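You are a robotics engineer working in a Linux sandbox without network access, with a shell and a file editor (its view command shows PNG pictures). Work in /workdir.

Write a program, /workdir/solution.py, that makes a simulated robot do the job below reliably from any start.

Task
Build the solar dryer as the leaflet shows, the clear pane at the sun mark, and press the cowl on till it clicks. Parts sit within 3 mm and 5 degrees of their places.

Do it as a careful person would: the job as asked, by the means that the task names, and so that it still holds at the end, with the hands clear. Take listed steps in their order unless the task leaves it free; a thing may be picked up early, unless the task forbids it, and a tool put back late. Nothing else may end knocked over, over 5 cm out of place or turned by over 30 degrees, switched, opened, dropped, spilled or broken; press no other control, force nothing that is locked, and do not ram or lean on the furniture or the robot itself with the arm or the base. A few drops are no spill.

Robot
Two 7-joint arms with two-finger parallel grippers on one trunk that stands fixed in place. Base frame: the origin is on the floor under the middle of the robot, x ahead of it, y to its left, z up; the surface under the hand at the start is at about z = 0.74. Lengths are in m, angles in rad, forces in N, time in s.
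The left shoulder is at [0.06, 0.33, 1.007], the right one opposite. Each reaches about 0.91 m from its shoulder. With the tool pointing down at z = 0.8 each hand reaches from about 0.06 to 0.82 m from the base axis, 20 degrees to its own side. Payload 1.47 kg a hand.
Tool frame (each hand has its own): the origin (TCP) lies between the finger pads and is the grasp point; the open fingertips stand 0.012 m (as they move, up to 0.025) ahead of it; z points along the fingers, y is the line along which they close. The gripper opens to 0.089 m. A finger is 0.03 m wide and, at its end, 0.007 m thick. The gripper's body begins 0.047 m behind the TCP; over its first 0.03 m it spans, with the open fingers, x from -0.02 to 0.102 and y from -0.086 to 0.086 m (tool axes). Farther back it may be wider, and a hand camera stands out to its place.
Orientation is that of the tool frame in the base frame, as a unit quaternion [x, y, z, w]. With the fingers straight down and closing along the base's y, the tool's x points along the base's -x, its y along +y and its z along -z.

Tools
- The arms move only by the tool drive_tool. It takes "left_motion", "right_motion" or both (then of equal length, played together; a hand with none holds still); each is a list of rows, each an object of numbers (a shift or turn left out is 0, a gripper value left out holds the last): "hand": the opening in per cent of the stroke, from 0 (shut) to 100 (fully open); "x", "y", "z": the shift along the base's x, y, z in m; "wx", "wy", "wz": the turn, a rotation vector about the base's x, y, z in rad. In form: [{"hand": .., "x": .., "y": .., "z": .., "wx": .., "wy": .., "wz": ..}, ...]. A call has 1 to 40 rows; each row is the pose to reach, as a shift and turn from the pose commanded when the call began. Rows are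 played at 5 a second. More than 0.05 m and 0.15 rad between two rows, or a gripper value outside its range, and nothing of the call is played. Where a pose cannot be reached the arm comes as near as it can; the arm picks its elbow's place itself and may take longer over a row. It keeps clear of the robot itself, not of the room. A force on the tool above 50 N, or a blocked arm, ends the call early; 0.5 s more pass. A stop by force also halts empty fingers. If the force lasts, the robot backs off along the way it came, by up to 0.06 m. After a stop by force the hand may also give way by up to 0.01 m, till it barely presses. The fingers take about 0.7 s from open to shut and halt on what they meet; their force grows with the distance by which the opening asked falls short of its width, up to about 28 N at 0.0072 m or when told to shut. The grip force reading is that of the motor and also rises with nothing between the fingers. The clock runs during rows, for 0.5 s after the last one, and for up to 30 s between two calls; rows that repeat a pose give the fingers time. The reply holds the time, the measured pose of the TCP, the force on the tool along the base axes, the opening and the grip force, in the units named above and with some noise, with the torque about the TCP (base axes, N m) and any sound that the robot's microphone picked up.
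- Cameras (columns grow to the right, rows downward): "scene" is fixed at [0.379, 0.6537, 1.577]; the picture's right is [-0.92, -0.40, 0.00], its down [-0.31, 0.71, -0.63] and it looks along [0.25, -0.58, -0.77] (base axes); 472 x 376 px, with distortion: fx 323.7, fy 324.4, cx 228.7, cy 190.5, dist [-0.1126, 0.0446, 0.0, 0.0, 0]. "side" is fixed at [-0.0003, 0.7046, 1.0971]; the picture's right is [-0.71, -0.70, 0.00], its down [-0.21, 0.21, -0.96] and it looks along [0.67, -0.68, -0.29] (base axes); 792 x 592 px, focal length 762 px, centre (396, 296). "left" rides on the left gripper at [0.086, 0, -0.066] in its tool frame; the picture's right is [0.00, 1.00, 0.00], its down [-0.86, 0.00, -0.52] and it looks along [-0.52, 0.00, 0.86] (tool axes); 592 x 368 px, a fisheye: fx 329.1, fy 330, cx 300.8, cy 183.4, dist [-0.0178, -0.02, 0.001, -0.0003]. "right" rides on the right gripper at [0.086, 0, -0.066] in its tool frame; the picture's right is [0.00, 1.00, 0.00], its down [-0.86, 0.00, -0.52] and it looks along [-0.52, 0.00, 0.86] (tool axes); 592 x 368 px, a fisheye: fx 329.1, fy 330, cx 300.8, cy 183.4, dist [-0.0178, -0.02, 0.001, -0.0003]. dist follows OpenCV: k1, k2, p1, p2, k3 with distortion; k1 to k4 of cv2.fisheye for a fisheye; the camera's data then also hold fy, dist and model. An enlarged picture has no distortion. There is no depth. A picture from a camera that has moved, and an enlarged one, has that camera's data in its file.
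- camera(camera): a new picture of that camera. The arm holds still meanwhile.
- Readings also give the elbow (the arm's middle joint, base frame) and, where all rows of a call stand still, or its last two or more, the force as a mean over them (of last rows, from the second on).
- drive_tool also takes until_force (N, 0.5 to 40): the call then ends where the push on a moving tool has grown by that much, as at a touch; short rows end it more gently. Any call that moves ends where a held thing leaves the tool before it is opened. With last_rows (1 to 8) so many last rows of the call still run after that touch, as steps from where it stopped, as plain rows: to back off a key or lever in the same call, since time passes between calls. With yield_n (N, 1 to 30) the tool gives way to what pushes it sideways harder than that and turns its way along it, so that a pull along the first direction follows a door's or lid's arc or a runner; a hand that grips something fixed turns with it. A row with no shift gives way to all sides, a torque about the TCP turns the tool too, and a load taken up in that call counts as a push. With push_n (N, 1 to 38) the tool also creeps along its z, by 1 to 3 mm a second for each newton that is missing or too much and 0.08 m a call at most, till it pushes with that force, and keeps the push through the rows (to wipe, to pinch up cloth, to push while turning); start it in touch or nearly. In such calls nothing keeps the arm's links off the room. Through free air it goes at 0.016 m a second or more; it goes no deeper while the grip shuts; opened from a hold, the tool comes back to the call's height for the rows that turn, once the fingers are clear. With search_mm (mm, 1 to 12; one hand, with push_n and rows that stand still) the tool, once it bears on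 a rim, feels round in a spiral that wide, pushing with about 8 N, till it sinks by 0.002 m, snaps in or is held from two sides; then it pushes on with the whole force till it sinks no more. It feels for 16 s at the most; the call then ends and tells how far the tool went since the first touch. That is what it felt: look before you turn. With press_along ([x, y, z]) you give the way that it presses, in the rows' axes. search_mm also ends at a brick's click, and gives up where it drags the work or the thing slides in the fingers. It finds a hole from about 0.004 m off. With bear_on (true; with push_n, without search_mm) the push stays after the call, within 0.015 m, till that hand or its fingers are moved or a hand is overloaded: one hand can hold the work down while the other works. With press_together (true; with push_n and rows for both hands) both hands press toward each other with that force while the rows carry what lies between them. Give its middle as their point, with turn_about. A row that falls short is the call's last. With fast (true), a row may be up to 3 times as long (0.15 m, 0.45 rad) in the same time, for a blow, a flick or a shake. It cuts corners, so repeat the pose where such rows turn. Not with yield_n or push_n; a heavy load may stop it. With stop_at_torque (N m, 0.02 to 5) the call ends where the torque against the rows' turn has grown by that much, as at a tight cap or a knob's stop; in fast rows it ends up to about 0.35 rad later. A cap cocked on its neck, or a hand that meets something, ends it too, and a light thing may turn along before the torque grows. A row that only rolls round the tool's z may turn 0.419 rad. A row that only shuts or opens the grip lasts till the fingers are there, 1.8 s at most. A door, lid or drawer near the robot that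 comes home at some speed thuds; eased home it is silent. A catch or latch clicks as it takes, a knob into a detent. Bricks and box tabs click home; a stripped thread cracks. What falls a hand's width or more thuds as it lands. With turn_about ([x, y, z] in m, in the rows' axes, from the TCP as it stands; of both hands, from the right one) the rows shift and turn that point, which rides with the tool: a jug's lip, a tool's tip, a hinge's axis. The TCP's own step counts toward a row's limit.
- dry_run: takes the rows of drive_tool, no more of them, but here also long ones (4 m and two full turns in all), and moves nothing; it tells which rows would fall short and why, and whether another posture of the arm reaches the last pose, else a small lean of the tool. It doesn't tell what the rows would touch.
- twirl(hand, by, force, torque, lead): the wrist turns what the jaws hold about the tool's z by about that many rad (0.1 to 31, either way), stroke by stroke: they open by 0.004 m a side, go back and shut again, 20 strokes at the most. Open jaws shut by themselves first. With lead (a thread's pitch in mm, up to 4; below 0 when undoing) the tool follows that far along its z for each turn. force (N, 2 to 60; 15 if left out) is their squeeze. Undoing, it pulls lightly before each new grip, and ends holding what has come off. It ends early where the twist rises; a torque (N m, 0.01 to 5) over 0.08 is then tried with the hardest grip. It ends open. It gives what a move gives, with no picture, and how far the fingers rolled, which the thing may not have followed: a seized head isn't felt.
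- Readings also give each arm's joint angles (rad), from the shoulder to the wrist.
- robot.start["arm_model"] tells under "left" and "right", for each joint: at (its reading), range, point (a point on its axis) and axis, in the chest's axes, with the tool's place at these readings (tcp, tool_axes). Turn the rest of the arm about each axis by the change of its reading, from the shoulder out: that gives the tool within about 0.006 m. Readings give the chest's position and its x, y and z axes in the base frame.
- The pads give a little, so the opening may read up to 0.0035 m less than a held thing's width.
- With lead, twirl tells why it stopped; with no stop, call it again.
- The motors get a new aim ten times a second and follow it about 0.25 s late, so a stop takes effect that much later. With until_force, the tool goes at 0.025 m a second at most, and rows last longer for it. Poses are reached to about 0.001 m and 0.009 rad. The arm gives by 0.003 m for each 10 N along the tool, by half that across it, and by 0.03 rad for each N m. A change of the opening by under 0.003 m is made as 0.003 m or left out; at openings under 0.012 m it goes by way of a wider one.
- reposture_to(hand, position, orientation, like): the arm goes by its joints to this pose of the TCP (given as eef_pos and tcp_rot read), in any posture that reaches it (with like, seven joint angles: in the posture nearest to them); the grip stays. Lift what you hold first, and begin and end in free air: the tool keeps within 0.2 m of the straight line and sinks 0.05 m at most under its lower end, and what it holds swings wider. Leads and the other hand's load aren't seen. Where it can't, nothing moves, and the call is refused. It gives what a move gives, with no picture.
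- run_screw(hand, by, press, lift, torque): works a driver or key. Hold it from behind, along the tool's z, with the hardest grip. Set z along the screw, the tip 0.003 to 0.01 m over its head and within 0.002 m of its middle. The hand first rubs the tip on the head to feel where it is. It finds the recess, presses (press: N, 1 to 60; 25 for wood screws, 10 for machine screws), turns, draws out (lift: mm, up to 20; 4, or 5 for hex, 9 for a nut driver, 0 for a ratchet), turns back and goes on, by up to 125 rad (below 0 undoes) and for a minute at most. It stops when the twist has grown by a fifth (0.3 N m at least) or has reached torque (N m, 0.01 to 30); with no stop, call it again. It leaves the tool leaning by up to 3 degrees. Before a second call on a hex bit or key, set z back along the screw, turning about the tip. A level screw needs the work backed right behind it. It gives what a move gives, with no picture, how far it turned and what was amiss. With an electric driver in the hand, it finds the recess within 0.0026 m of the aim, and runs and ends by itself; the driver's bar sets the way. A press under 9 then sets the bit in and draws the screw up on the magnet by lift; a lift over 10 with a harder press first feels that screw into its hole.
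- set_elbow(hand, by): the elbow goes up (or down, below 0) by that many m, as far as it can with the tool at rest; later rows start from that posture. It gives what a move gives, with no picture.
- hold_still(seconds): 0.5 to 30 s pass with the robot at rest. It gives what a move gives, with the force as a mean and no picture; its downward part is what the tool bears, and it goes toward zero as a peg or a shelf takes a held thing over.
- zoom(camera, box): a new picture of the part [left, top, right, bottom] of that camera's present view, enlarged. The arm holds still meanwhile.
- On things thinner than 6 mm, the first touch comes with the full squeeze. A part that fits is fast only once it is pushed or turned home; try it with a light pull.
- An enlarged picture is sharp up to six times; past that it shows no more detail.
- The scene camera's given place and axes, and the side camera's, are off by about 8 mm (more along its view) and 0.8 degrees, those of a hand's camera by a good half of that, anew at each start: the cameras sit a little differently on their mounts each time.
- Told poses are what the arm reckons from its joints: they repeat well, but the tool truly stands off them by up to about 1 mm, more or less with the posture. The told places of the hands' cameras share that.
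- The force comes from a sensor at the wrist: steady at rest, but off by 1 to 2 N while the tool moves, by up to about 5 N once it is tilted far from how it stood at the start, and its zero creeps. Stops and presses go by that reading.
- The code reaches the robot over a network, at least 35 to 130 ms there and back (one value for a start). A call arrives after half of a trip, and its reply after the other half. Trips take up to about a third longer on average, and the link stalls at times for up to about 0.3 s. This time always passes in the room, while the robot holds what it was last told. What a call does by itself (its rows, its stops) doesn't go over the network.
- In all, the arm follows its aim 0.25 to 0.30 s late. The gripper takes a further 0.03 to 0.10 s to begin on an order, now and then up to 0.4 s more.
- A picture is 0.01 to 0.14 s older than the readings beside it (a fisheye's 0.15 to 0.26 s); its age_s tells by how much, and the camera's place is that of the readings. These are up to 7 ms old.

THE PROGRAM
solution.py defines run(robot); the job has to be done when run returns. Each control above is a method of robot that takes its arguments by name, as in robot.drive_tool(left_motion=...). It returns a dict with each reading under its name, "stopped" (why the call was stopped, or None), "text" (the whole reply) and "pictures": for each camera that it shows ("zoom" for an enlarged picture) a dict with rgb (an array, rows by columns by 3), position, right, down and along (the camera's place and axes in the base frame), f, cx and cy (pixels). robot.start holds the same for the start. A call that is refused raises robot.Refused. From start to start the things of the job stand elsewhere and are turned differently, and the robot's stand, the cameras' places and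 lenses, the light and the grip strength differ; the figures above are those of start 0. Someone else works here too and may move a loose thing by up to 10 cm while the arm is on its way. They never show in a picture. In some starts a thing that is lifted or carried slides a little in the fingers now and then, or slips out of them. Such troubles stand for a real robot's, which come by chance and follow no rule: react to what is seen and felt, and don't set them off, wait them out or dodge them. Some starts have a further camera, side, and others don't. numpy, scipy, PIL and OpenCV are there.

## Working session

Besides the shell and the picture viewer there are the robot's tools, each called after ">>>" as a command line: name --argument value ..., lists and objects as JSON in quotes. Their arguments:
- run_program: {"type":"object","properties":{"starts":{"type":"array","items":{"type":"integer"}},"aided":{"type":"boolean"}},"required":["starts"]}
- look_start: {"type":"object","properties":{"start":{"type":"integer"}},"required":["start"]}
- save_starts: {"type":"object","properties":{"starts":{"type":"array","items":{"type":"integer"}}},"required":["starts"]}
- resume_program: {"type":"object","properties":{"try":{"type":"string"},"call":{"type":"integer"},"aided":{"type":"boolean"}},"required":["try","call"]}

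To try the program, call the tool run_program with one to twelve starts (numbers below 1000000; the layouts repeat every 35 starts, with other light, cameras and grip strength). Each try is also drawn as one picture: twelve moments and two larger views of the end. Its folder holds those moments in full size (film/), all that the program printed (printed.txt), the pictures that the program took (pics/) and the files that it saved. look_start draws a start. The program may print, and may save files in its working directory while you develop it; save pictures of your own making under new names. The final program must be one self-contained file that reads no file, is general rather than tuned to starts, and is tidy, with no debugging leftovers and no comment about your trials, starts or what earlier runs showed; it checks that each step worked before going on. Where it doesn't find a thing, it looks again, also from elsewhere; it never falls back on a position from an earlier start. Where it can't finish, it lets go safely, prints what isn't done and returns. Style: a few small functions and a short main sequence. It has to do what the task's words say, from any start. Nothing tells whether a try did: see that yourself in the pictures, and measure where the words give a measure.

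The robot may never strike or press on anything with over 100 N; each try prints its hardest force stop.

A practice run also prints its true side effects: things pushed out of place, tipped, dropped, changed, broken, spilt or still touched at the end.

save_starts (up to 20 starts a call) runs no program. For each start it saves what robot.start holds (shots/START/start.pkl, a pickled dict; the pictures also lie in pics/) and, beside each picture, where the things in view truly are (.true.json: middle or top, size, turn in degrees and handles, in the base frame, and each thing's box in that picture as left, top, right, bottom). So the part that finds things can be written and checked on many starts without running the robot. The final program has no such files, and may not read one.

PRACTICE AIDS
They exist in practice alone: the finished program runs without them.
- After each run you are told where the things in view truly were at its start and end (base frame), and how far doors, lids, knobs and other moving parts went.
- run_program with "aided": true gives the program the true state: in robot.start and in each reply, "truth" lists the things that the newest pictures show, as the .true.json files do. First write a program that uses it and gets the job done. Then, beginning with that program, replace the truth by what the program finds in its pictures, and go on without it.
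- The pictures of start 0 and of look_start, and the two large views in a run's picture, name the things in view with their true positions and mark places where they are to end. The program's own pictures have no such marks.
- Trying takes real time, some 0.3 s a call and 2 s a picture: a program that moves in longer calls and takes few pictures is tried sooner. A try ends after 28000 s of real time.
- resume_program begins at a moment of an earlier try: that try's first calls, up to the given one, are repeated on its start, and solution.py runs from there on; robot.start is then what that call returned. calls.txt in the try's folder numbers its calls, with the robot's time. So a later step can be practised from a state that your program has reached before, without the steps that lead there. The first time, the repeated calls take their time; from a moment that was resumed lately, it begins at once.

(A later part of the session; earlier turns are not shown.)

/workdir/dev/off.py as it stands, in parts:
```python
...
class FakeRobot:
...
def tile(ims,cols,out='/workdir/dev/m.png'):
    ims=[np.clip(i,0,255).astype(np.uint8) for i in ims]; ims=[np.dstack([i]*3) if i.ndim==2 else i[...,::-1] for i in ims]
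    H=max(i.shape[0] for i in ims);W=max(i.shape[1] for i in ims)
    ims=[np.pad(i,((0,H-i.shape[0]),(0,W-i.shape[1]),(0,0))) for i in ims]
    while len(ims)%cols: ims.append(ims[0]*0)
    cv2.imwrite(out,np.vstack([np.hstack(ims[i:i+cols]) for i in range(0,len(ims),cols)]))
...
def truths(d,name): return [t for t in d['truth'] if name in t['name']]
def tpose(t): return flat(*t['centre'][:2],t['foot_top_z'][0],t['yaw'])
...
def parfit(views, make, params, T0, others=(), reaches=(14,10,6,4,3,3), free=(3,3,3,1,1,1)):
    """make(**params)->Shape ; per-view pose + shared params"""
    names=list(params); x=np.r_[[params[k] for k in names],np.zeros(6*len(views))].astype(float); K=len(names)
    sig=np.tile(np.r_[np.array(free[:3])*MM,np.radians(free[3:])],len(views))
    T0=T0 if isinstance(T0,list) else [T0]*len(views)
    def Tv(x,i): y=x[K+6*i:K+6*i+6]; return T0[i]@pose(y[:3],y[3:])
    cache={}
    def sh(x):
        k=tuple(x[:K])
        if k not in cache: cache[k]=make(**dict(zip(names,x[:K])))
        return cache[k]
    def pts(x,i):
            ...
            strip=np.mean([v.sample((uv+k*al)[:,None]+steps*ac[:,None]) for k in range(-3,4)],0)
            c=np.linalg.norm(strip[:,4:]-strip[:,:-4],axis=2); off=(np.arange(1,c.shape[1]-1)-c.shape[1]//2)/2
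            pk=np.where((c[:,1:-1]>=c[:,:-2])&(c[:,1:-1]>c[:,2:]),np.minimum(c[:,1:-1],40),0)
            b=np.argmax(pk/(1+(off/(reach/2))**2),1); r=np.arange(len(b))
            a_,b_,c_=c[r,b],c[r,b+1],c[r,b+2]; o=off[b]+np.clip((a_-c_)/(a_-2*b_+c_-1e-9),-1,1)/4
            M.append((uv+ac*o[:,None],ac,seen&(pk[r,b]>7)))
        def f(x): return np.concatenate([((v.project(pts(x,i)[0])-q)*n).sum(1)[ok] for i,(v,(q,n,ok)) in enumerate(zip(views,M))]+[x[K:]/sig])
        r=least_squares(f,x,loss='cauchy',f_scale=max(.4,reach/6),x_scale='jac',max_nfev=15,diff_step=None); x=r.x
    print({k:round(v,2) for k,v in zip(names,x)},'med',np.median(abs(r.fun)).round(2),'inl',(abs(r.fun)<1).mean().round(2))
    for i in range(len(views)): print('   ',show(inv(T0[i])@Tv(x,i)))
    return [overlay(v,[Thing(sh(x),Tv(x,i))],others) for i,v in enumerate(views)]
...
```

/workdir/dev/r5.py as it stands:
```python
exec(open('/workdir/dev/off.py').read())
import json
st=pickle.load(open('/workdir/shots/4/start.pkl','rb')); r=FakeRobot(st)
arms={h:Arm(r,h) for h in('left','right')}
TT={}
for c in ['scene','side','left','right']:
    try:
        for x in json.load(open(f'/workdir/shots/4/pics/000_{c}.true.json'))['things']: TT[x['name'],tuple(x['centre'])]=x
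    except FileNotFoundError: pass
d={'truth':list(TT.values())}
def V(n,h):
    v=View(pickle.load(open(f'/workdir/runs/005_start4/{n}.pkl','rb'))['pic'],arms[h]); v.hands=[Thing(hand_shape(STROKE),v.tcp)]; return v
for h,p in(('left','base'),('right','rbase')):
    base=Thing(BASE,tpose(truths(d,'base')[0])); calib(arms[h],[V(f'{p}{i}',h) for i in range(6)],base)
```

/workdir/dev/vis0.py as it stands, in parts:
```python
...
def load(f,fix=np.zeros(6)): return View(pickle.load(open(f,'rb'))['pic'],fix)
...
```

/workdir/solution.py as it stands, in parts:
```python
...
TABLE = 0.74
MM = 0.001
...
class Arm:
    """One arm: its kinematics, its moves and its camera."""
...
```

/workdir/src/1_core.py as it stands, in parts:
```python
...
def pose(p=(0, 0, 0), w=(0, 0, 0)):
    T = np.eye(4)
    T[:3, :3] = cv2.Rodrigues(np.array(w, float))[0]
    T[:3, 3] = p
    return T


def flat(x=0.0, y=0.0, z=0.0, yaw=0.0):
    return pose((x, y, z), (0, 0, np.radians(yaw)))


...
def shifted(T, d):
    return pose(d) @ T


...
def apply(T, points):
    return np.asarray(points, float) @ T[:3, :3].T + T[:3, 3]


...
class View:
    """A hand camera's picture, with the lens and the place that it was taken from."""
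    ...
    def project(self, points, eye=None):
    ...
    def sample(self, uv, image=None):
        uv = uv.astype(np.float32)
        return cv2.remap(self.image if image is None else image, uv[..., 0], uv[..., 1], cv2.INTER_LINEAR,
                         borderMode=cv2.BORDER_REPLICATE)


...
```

View /workdir/dev/m.png

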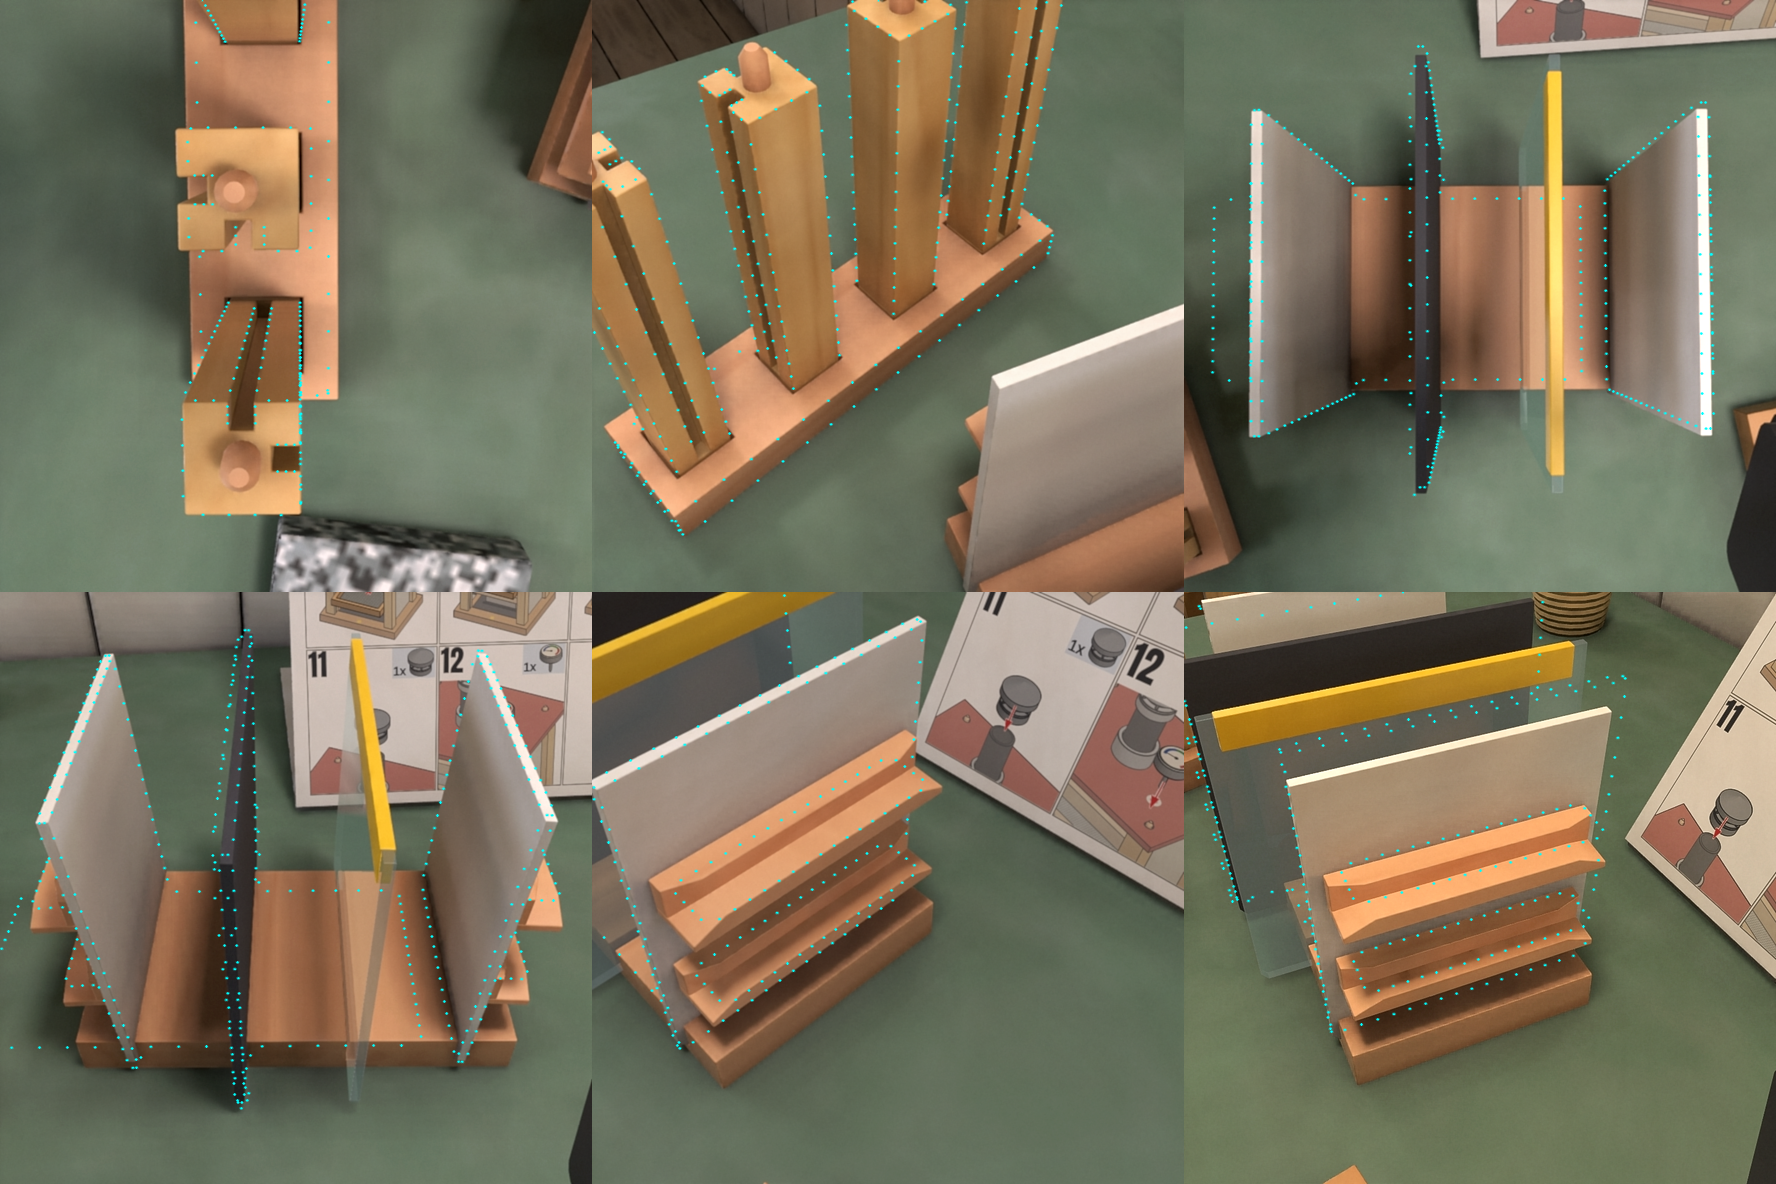

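```bash
cd /workdir && sed -i 's|+\[x\[K:\]/sig\])|+[x[K:]/sig,(x[:K]-x0)/8])|; s|    sig=np.tile|    x0=x[:K].copy(); sig=np.tile|; s|{k:round(v,2) for k,v|{k:round(float(v),2) for k,v|' dev/off.py && cat > dev/t1.py <<'E'
exec(open('/workdir/dev/r5.py').read())
line=fixed_line
ims=[]
pn=truths(d,'clear')[0]; T=flat(*pn['centre'][:2],TABLE,pn['yaw'])@flat(0,.026)
vs=[V(f'rack{i}',h) for i,h in enumerate(['left','left','left','right'])]
scene=[Thing(s,T@flat(0,y*MM,.006,yaw)@pose(w=(np.radians(l),0,0))) for s,y,yaw,l in((WALL,-71.3,180,-3.5),(WALL,71.3,0,-3.5),(PANE,-24,0,1.4),(PANEL,24,0,1.4))]
def mk(a,b,h): return Shape('s',[box(a,b,(0,h))],[wire(a,b,(0,h))])
parfit(vs[1:],mk,dict(a=53,b=92,h=20),T,scene,free=(1,1,1,.2,.2,.2))
def mk(a,t,z0,z1): return Shape('s',[box(78,2,(0,136)),box(a,t,(z0,z1))],[wire(a,t,(z0,z1)),wire(78,2,(0,136))],clear=1)
ims+=parfit([vs[0],vs[1],vs[3]],mk,dict(a=70,t=2.4,z0=122,z1=136),scene[2].pose,[scene[0],scene[1],scene[3]],reaches=(6,4,3,3))[2:]
def mk(a,e,r,dep,z1,z2,th,g,gh):
    return Shape('s',[box(58,2,(0,136))]+[box(a,(2,dep),(z-th,z)) for z in(z1,z2)]+[box(a,(2,g),(z,z+gh)) for z in(z1,z2)],
      [wire(58,2,(0,136))]+[k for z in(z1,z2) for k in (line((-r,dep,z),(r,dep,z)),line((-a,dep,z-th),(a,dep,z-th)),line((-r,g,z+gh),(r,g,z+gh)),line((-r,g,z),(r,g,z)),line((-a,2,z+gh),(a,2,z+gh)),line((-a,2,z-e),(-a,dep,z-e)),line((a,2,z-e),(a,dep,z-e)))])
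ims+=parfit([vs[2],vs[3]],lambda **k:mk(r=40,**k),dict(a=52,e=5,dep=22,z1=43,z2=88,th=7.5,g=11.5,gh=8.5),scene[0].pose,reaches=(6,4,3,3))
def mk(r,z1,z0,rs,zs): return Shape('s',[drum(r,(z0,z1)),drum(rs,(0,zs))],[ring(r,z1),ring(r,z0),ring(rs,0)],[(r,z0,z1),(rs,0,zs)])
t=truths(d,'cowl')[0]
ims+=parfit([V('cw','right')],lambda **k:mk(r=25,**k),dict(z1=31,z0=24,rs=20.5,zs=14),tpose(t),free=(1,1,.5,.2,.2,.2),reaches=(20,14,10,6,4,3))
def mk(rd,z1,z0,rs): return Shape('s',[drum(19,(z0,z1)),drum(rd,(z1,41))],[ring(rd,41),ring(19,z1),ring(19,z0)],[(19,z0,z1),(rs,3,25)])
t=truths(d,'thermo')[0]; print(t)
ims+=parfit([V('th','right')],mk,dict(rd=17,z1=39,z0=29,rs=2.5),tpose(t),free=(1,1,.5,.2,.2,.2),reaches=(20,14,10,6,4,3))
def mk(ro,ri,h,hr,wr): return Shape('s',[box(110,90,(0,6)), drum(ro,(6,h))],[wire(110,90,(0,6)),ring(ro,h),ring(ri,h),ring(ro,6),ring(wr,6.3,60,-30,16),*[ring(hr,6,x,y,12) for x,y in CORNERS]],[(ro,6,h)])
t=truths(d,'roof')[0]
ims+=parfit([V('roof0','right'),V('roof1','right')],mk,dict(ro=23,ri=19,h=26,hr=5.3,wr=8),tpose(t),reaches=(10,6,4,3))[1:]
tile(ims,3)
E
python dev/t1.py
```

```text
{'a': 54.62, 'b': 96.48, 'h': 23.15} med 0.2 inl 0.88
    [ 3.52 -0.13 -7.51  0.04 -1.46 -0.17]
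    [ 1.13 -0.72 -0.01 -1.35 -0.03 -0.04]
    [-0.9   0.29  1.47 -0.01 -0.95  0.03]
{'a': 71.74, 't': 2.32, 'z0': 122.23, 'z1': 136.26} med 0.22 inl 0.9
    [-0.18 -0.21 -1.13 -0.15 -0.28  0.03]
    [ 4.63 -0.71 -3.22  0.17 -0.79  0.19]
    [-0.55  0.41 -0.81  0.25 -0.15  0.54]
{'a': 53.54, 'e': -5.49, 'dep': 22.1, 'z1': 43.87, 'z2': 87.86, 'th': 7.51, 'g': 11.89, 'gh': 7.92} med 0.17 inl 0.91
    [-1.32  1.19 -0.43  0.07  0.46 -0.41]
    [-0.86 -0.46 -1.22 -0.12  0.43  0.27]
{'z1': 31.0, 'z0': 24.0, 'rs': 20.5, 'zs': 14.0} med 0.0 inl 1.0
    [0. 0. 0. 0. 0. 0.]
{'name': 'stem thermometer', 'centre': [0.654, -0.416, 0.761], 'size': [0.038, 0.038, 0.041], 'yaw': 68.0, 'tilt': 0, 'foot_top_z': [0.74, 0.781], 'box': [113, 230, 138, 258]}
{'rd': 17.0, 'z1': 39.0, 'z0': 29.0, 'rs': 2.5} med 0.0 inl 1.0
    [-0.  0.  0.  0.  0. -0.]
{'ro': 22.58, 'ri': 18.44, 'h': 25.0, 'hr': 5.23, 'wr': 8.05} med 0.16 inl 0.95
    [-0.63 -0.17 -0.56  0.07  0.07  0.42]
    [ 0.55  0.   -0.72 -0.2  -0.11  0.2 ]
```

View /workdir/dev/m.png

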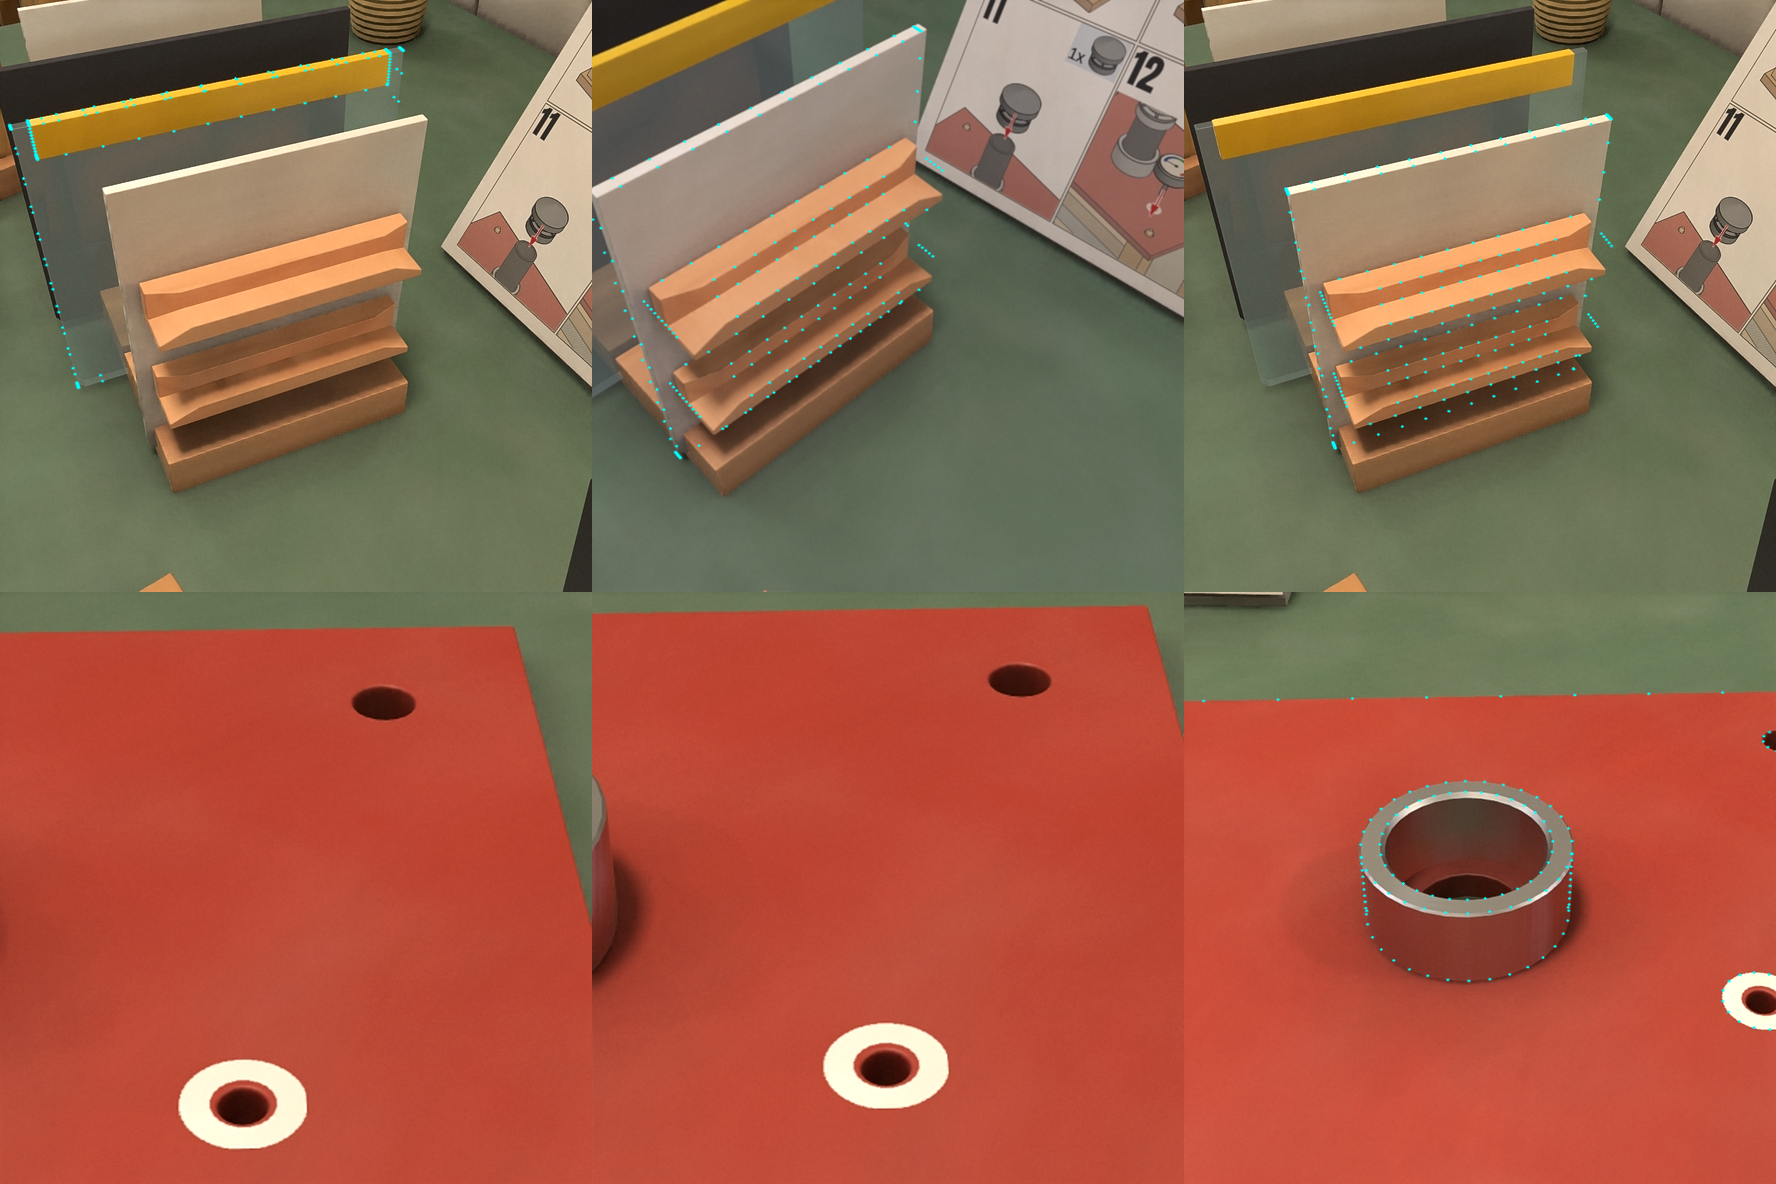

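```bash
cd /workdir && cat >> dev/off.py <<'E'
import json
def loadpic(png,arm):
    j=json.load(open(png[:-4]+'.json')); j['rgb']=cv2.imread(png)[...,::-1].copy(); return View(j,arm)
def shot(s):
    st=pickle.load(open(f'/workdir/shots/{s}/start.pkl','rb')); r=FakeRobot(st); TT={}
    for c in ['scene','side','left','right']:
        try:
            for x in json.load(open(f'/workdir/shots/{s}/pics/000_{c}.true.json'))['things']: TT[x['name'],tuple(x['centre'])]=x
        except FileNotFoundError: pass
    return {'truth':list(TT.values()),'arms':{h:Arm(r,h) for h in('left','right')},'start':st}
E
cat > dev/t1.py <<'E'
exec(open('/workdir/dev/off.py').read())
line=fixed_line
d=shot(0); ims=[]
def find(n):
    a=cv2.imread(f'/workdir/runs/004_start0/v_{n}.png')
    for f in sorted(glob.glob('/workdir/runs/004_start0/pics/*zoom.png')):
        b=cv2.imread(f)
        if b.shape==a.shape and np.abs(b.astype(int)-a).mean()<3: return loadpic(f,d['arms']['right'])
def start(v,t,uv,p):
    T=tpose(t)
    r=least_squares(lambda x:v.project(apply(shifted(T,(*x,0)),p))-uv,[0,0]); print(r.x); return shifted(T,(*r.x,0))
def mk(r,z1,z0,rs,zs): return Shape('s',[drum(r,(z0,z1)),drum(rs,(0,zs))],[ring(r,z1),ring(r,z0),ring(rs,0),ring(rs,zs)],[(r,z0,z1),(rs,0,zs)])
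v=find('cowl'); T=start(v,truths(d,'cowl')[0],np.array([289,240]),(0,0,.031))
ims+=parfit([v],lambda **k:mk(r=25,**k),dict(z1=32,z0=24,rs=20.5,zs=13),T,free=(3,3,.5,.2,.2,.2),reaches=(20,14,10,6,4,3))
def mk(rd,z1,z0,rs): return Shape('s',[drum(19,(z0,z1)),drum(rd,(z1,41))],[ring(rd,41),ring(19,z1),ring(19,z0)],[(19,z0,z1),(rs,3,22)])
v=find('thermo'); T=start(v,truths(d,'thermo')[0],np.array([282,140]),(0,0,.041))
ims+=parfit([v],mk,dict(rd=17,z1=39,z0=27,rs=2.5),T,free=(3,3,.5,.2,.2,.2),reaches=(20,14,10,6,4,3))
# dial
T=T@flat(0,0,.041); g=np.linspace(-.02,.02,592); P=np.dstack([*np.meshgrid(g,-g),np.zeros((592,592))]); ims.append(v.sample(v.project(apply(T,P))))
tile(ims,3)
E
python dev/t1.py
```

```text
Traceback (most recent call last):
  File "/workdir/dev/t1.py", line 13, in <module>
    v=find('cowl'); T=start(v,truths(d,'cowl')[0],np.array([289,240]),(0,0,.031))
                      ~~~~~^^^^^^^^^^^^^^^^^^^^^^^^^^^^^^^^^^^^^^^^^^^^^^^^^^^^^^
  File "/workdir/dev/t1.py", line 11, in start
    r=least_squares(lambda x:v.project(apply(shifted(T,(*x,0)),p))-uv,[0,0]); print(r.x); return shifted(T,(*r.x,0))
  File "/workdir/dev/t1.py", line 11, in <lambda>
    r=least_squares(lambda x:v.project(apply(shifted(T,(*x,0)),p))-uv,[0,0]); print(r.x); return shifted(T,(*r.x,0))
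                             ^^^^^^^^^
AttributeError: 'NoneType' object has no attribute 'project'
```

View /workdir/dev/m.png

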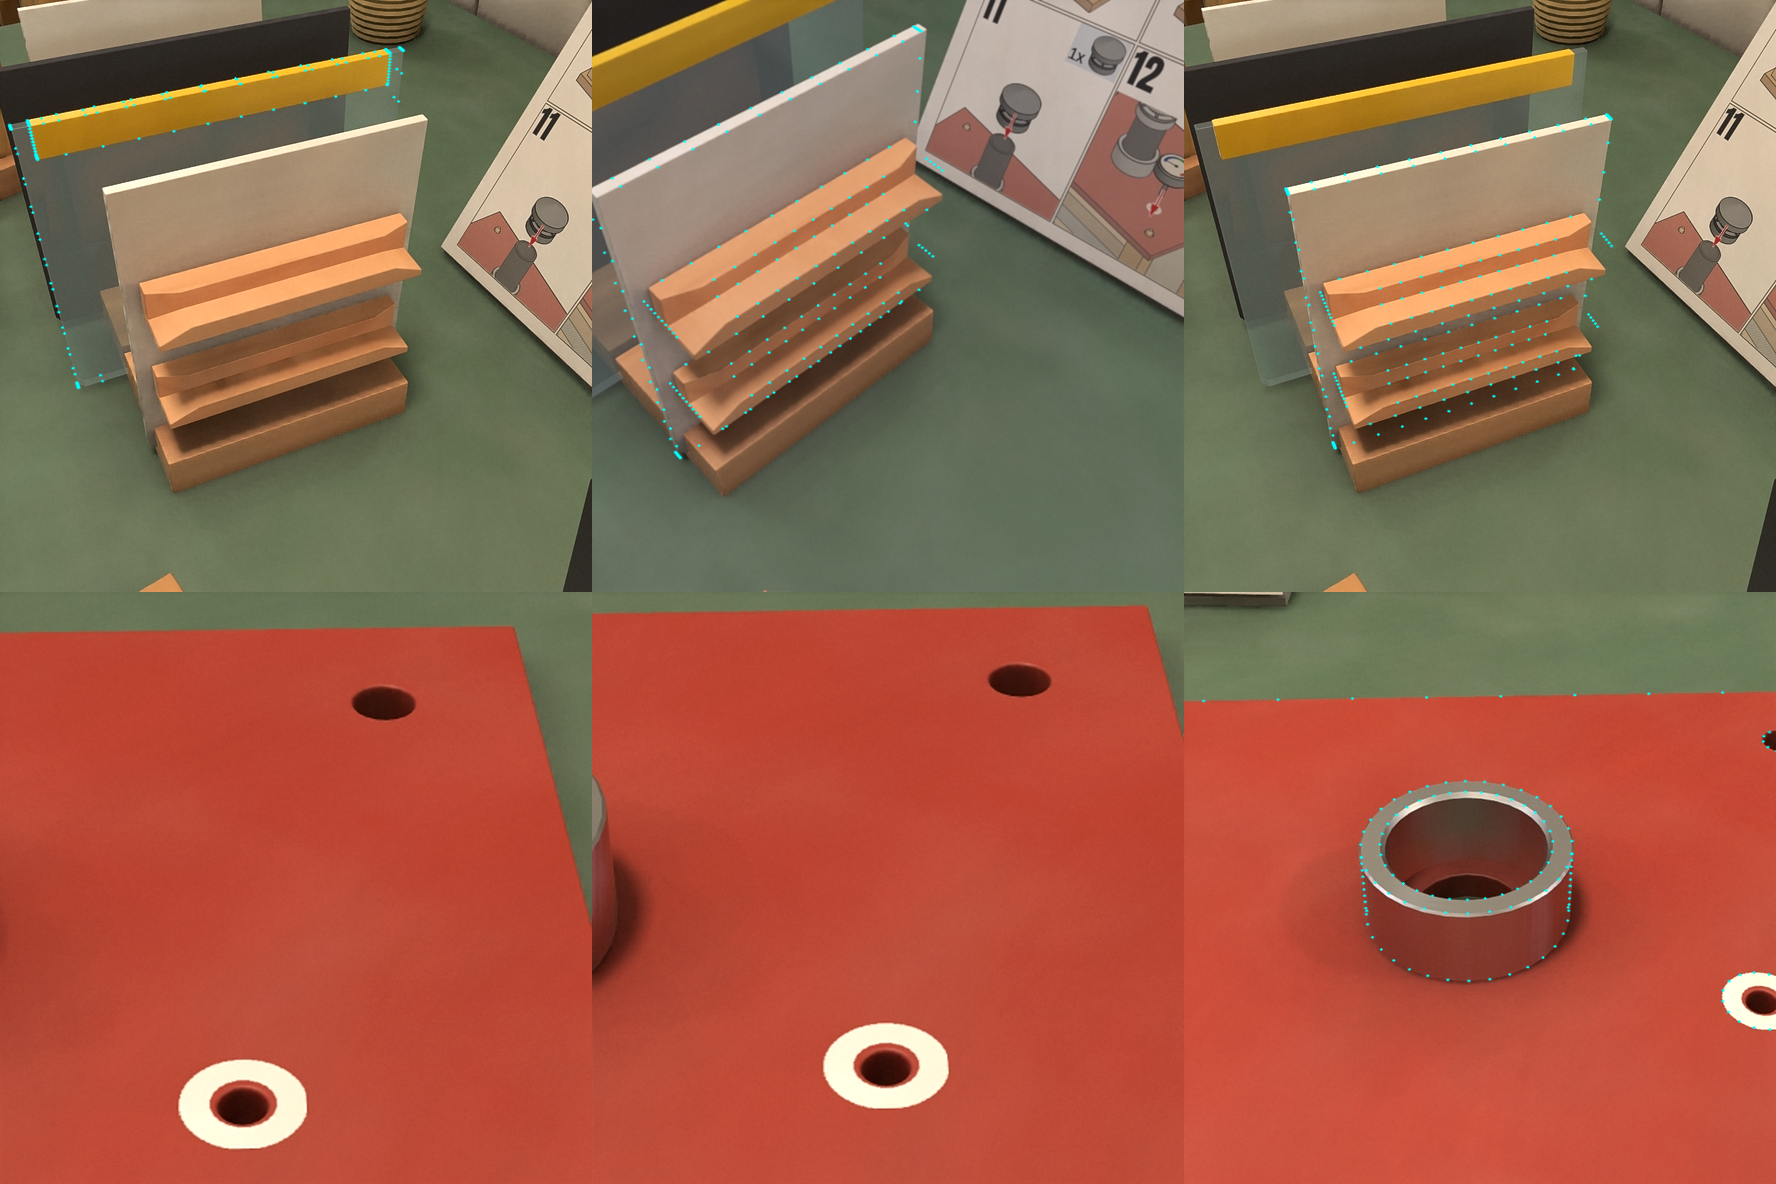

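```bash
cd /workdir && echo "import os
if os.path.exists('/workdir/dev/m.png'): os.remove('/workdir/dev/m.png')" >> dev/off.py && python - <<'E'
import cv2,glob,numpy as np
for n in ['cowl','thermo']:
    a=cv2.imread(f'/workdir/runs/004_start0/v_{n}.png'); a=cv2.resize(a,(64,64),interpolation=cv2.INTER_AREA).astype(float)
    r=[(np.abs(cv2.resize(cv2.imread(f),(64,64),interpolation=cv2.INTER_AREA)-a).mean(),f,cv2.imread(f).shape) for f in glob.glob('/workdir/runs/004_start0/pics/*.png')]
    print(sorted(r)[:2])
E
ls runs/004_start0/pics | tr '\n' ' '; grep -n -i "cowl\|thermo" runs/004_start0/solution.py; cat runs/004_start0/printed.txt | head -20
```

```text
[(np.float64(21.823649088541668), '/workdir/runs/004_start0/pics/028_zoom.png', (592, 592, 3)), (np.float64(24.532145182291668), '/workdir/runs/004_start0/pics/030_zoom.png', (592, 592, 3))]
[(np.float64(21.284993489583332), '/workdir/runs/004_start0/pics/028_zoom.png', (592, 592, 3)), (np.float64(23.180989583333332), '/workdir/runs/004_start0/pics/041_zoom.png', (592, 592, 3))]
000_left.json 000_left.png 000_right.json 000_right.png 000_scene.json 000_scene.png 000_side.json 000_side.png 004_zoom.json 004_zoom.png 005_zoom.json 005_zoom.png 006_zoom.json 006_zoom.png 007_zoom.json 007_zoom.png 008_zoom.json 008_zoom.png 009_zoom.json 009_zoom.png 010_zoom.json 010_zoom.png 011_zoom.json 011_zoom.png 012_zoom.json 012_zoom.png 013_zoom.json 013_zoom.png 014_zoom.json 014_zoom.png 015_zoom.json 015_zoom.png 016_zoom.json 016_zoom.png 017_zoom.json 017_zoom.png 018_zoom.json 018_zoom.png 020_zoom.json 020_zoom.png 023_zoom.json 023_zoom.png 025_zoom.json 025_zoom.png 028_zoom.json 028_zoom.png 030_zoom.json 030_zoom.png 034_zoom.json 034_zoom.png 037_zoom.json 037_zoom.png 039_zoom.json 039_zoom.png 041_zoom.json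 041_zoom.png 53:    shot('right','cowl',[0.59,-0.512,0.76],0,60,0.25,50)
54:    shot('right','thermo',[0.757,-0.523,0.76],0,65,0.25,50)
err [ 0.00031242 -0.          0.00127845] None
5.30 times; it has an f, cx and cy of its own
err [0.01148868 0.0511     0.05538036] None
err [ 0.0007891  -0.0003     -0.00076712] None
err [-4.10899269e-04 -1.00000000e-04 -7.67117323e-04] None
err [-2.17962978e-05  2.00000000e-04  7.20894844e-04] None
err [1.24743861e-04 1.39865870e-04 9.84697220e-05] None
err [-0.00059939 -0.0016      0.00019007] None
err [ 6.89633514e-04  7.00000000e-04 -6.67869202e-05] None
err [ 1.44307459e-04  1.00000000e-04 -1.19342231e-04] None
err [-0.00064203 -0.0016      0.0002888 ] None
```

```bash
cd /workdir && sed -n 50,60p runs/004_start0/solution.py && python - <<'E'
s=open('/workdir/dev/t1.py').read()
a=s.index('def find'); b=s.index('def start')
s=s[:a]+"def find(n): return loadpic('/workdir/runs/004_start0/pics/%s_zoom.png'%{'cowl':'034','thermo':'037'}[n],d['arms']['right'])\n"+s[b:]
open('/workdir/dev/t1.py','w').write(s)
E
python dev/t1.py 2>&1 | tail -12
```

```text
    shot('left','posts2',[0.62,0.396,0.85],60,55,0.35,110)
    b.go('left',[0.45,0.35,1.1],DOWN)
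    shot('right','roof',[0.658,-0.311,0.75],0,20,0.35,120)
    shot('right','cowl',[0.59,-0.512,0.76],0,60,0.25,50)
    shot('right','thermo',[0.757,-0.523,0.76],0,65,0.25,50)
    shot('right','pipe',[0.853,-0.438,0.775],0,50,0.25,70)
sol:328: RuntimeWarning: invalid value encountered in arccos
[0.03 0.2 ]
{'z1': 21.06, 'z0': 21.06, 'rs': 20.4, 'zs': 13.22} med 0.19 inl 0.82
    [ 5.32 -3.3  -0.02  0.    0.01 -0.  ]
[-0.24  0.01]
{'rd': 15.22, 'z1': 37.7, 'z0': 27.03, 'rs': 2.5} med 0.13 inl 0.72
    [-1.67  0.95 -0.03  0.   -0.02 -0.  ]
```

View /workdir/dev/m.png

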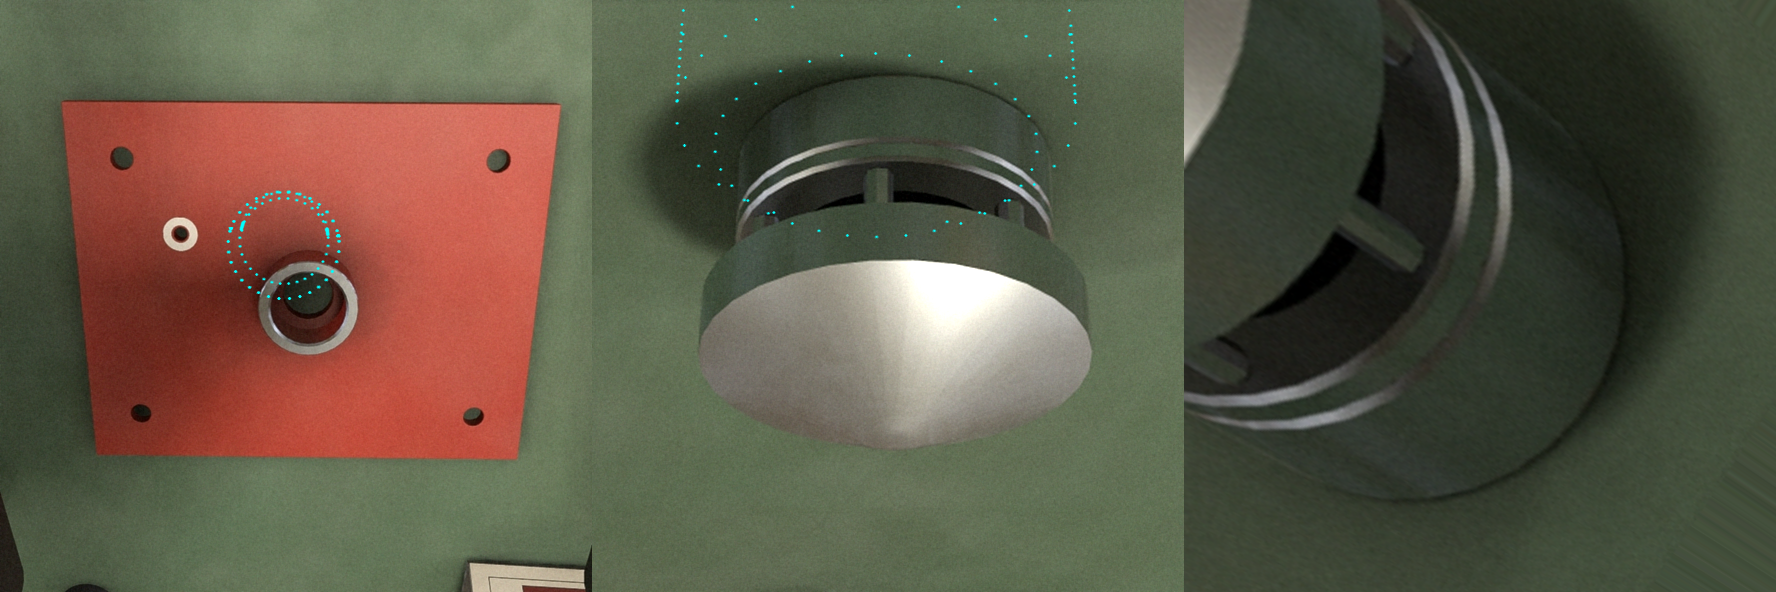

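```bash
cd /workdir && sed -i "s/{'cowl':'034','thermo':'037'}/{'cowl':'037','thermo':'039'}/; s/np.array(\[289,240\])/591-np.array([289,240])/; s/np.array(\[282,140\])/591-np.array([282,140])/" dev/t1.py && python dev/t1.py 2>&1 | tail -12
```

```text
[-0.01  0.  ]
{'z1': 33.53, 'z0': 25.45, 'rs': 20.95, 'zs': 13.09} med 0.25 inl 0.87
    [ 8.32 -0.77 -5.41 -0.04 -0.28  0.  ]
[-0.  0.]
{'rd': 16.82, 'z1': 39.26, 'z0': 28.51, 'rs': 2.47} med 0.12 inl 0.88
    [-4.19  2.72 -1.65  0.22  0.35  0.  ]
```

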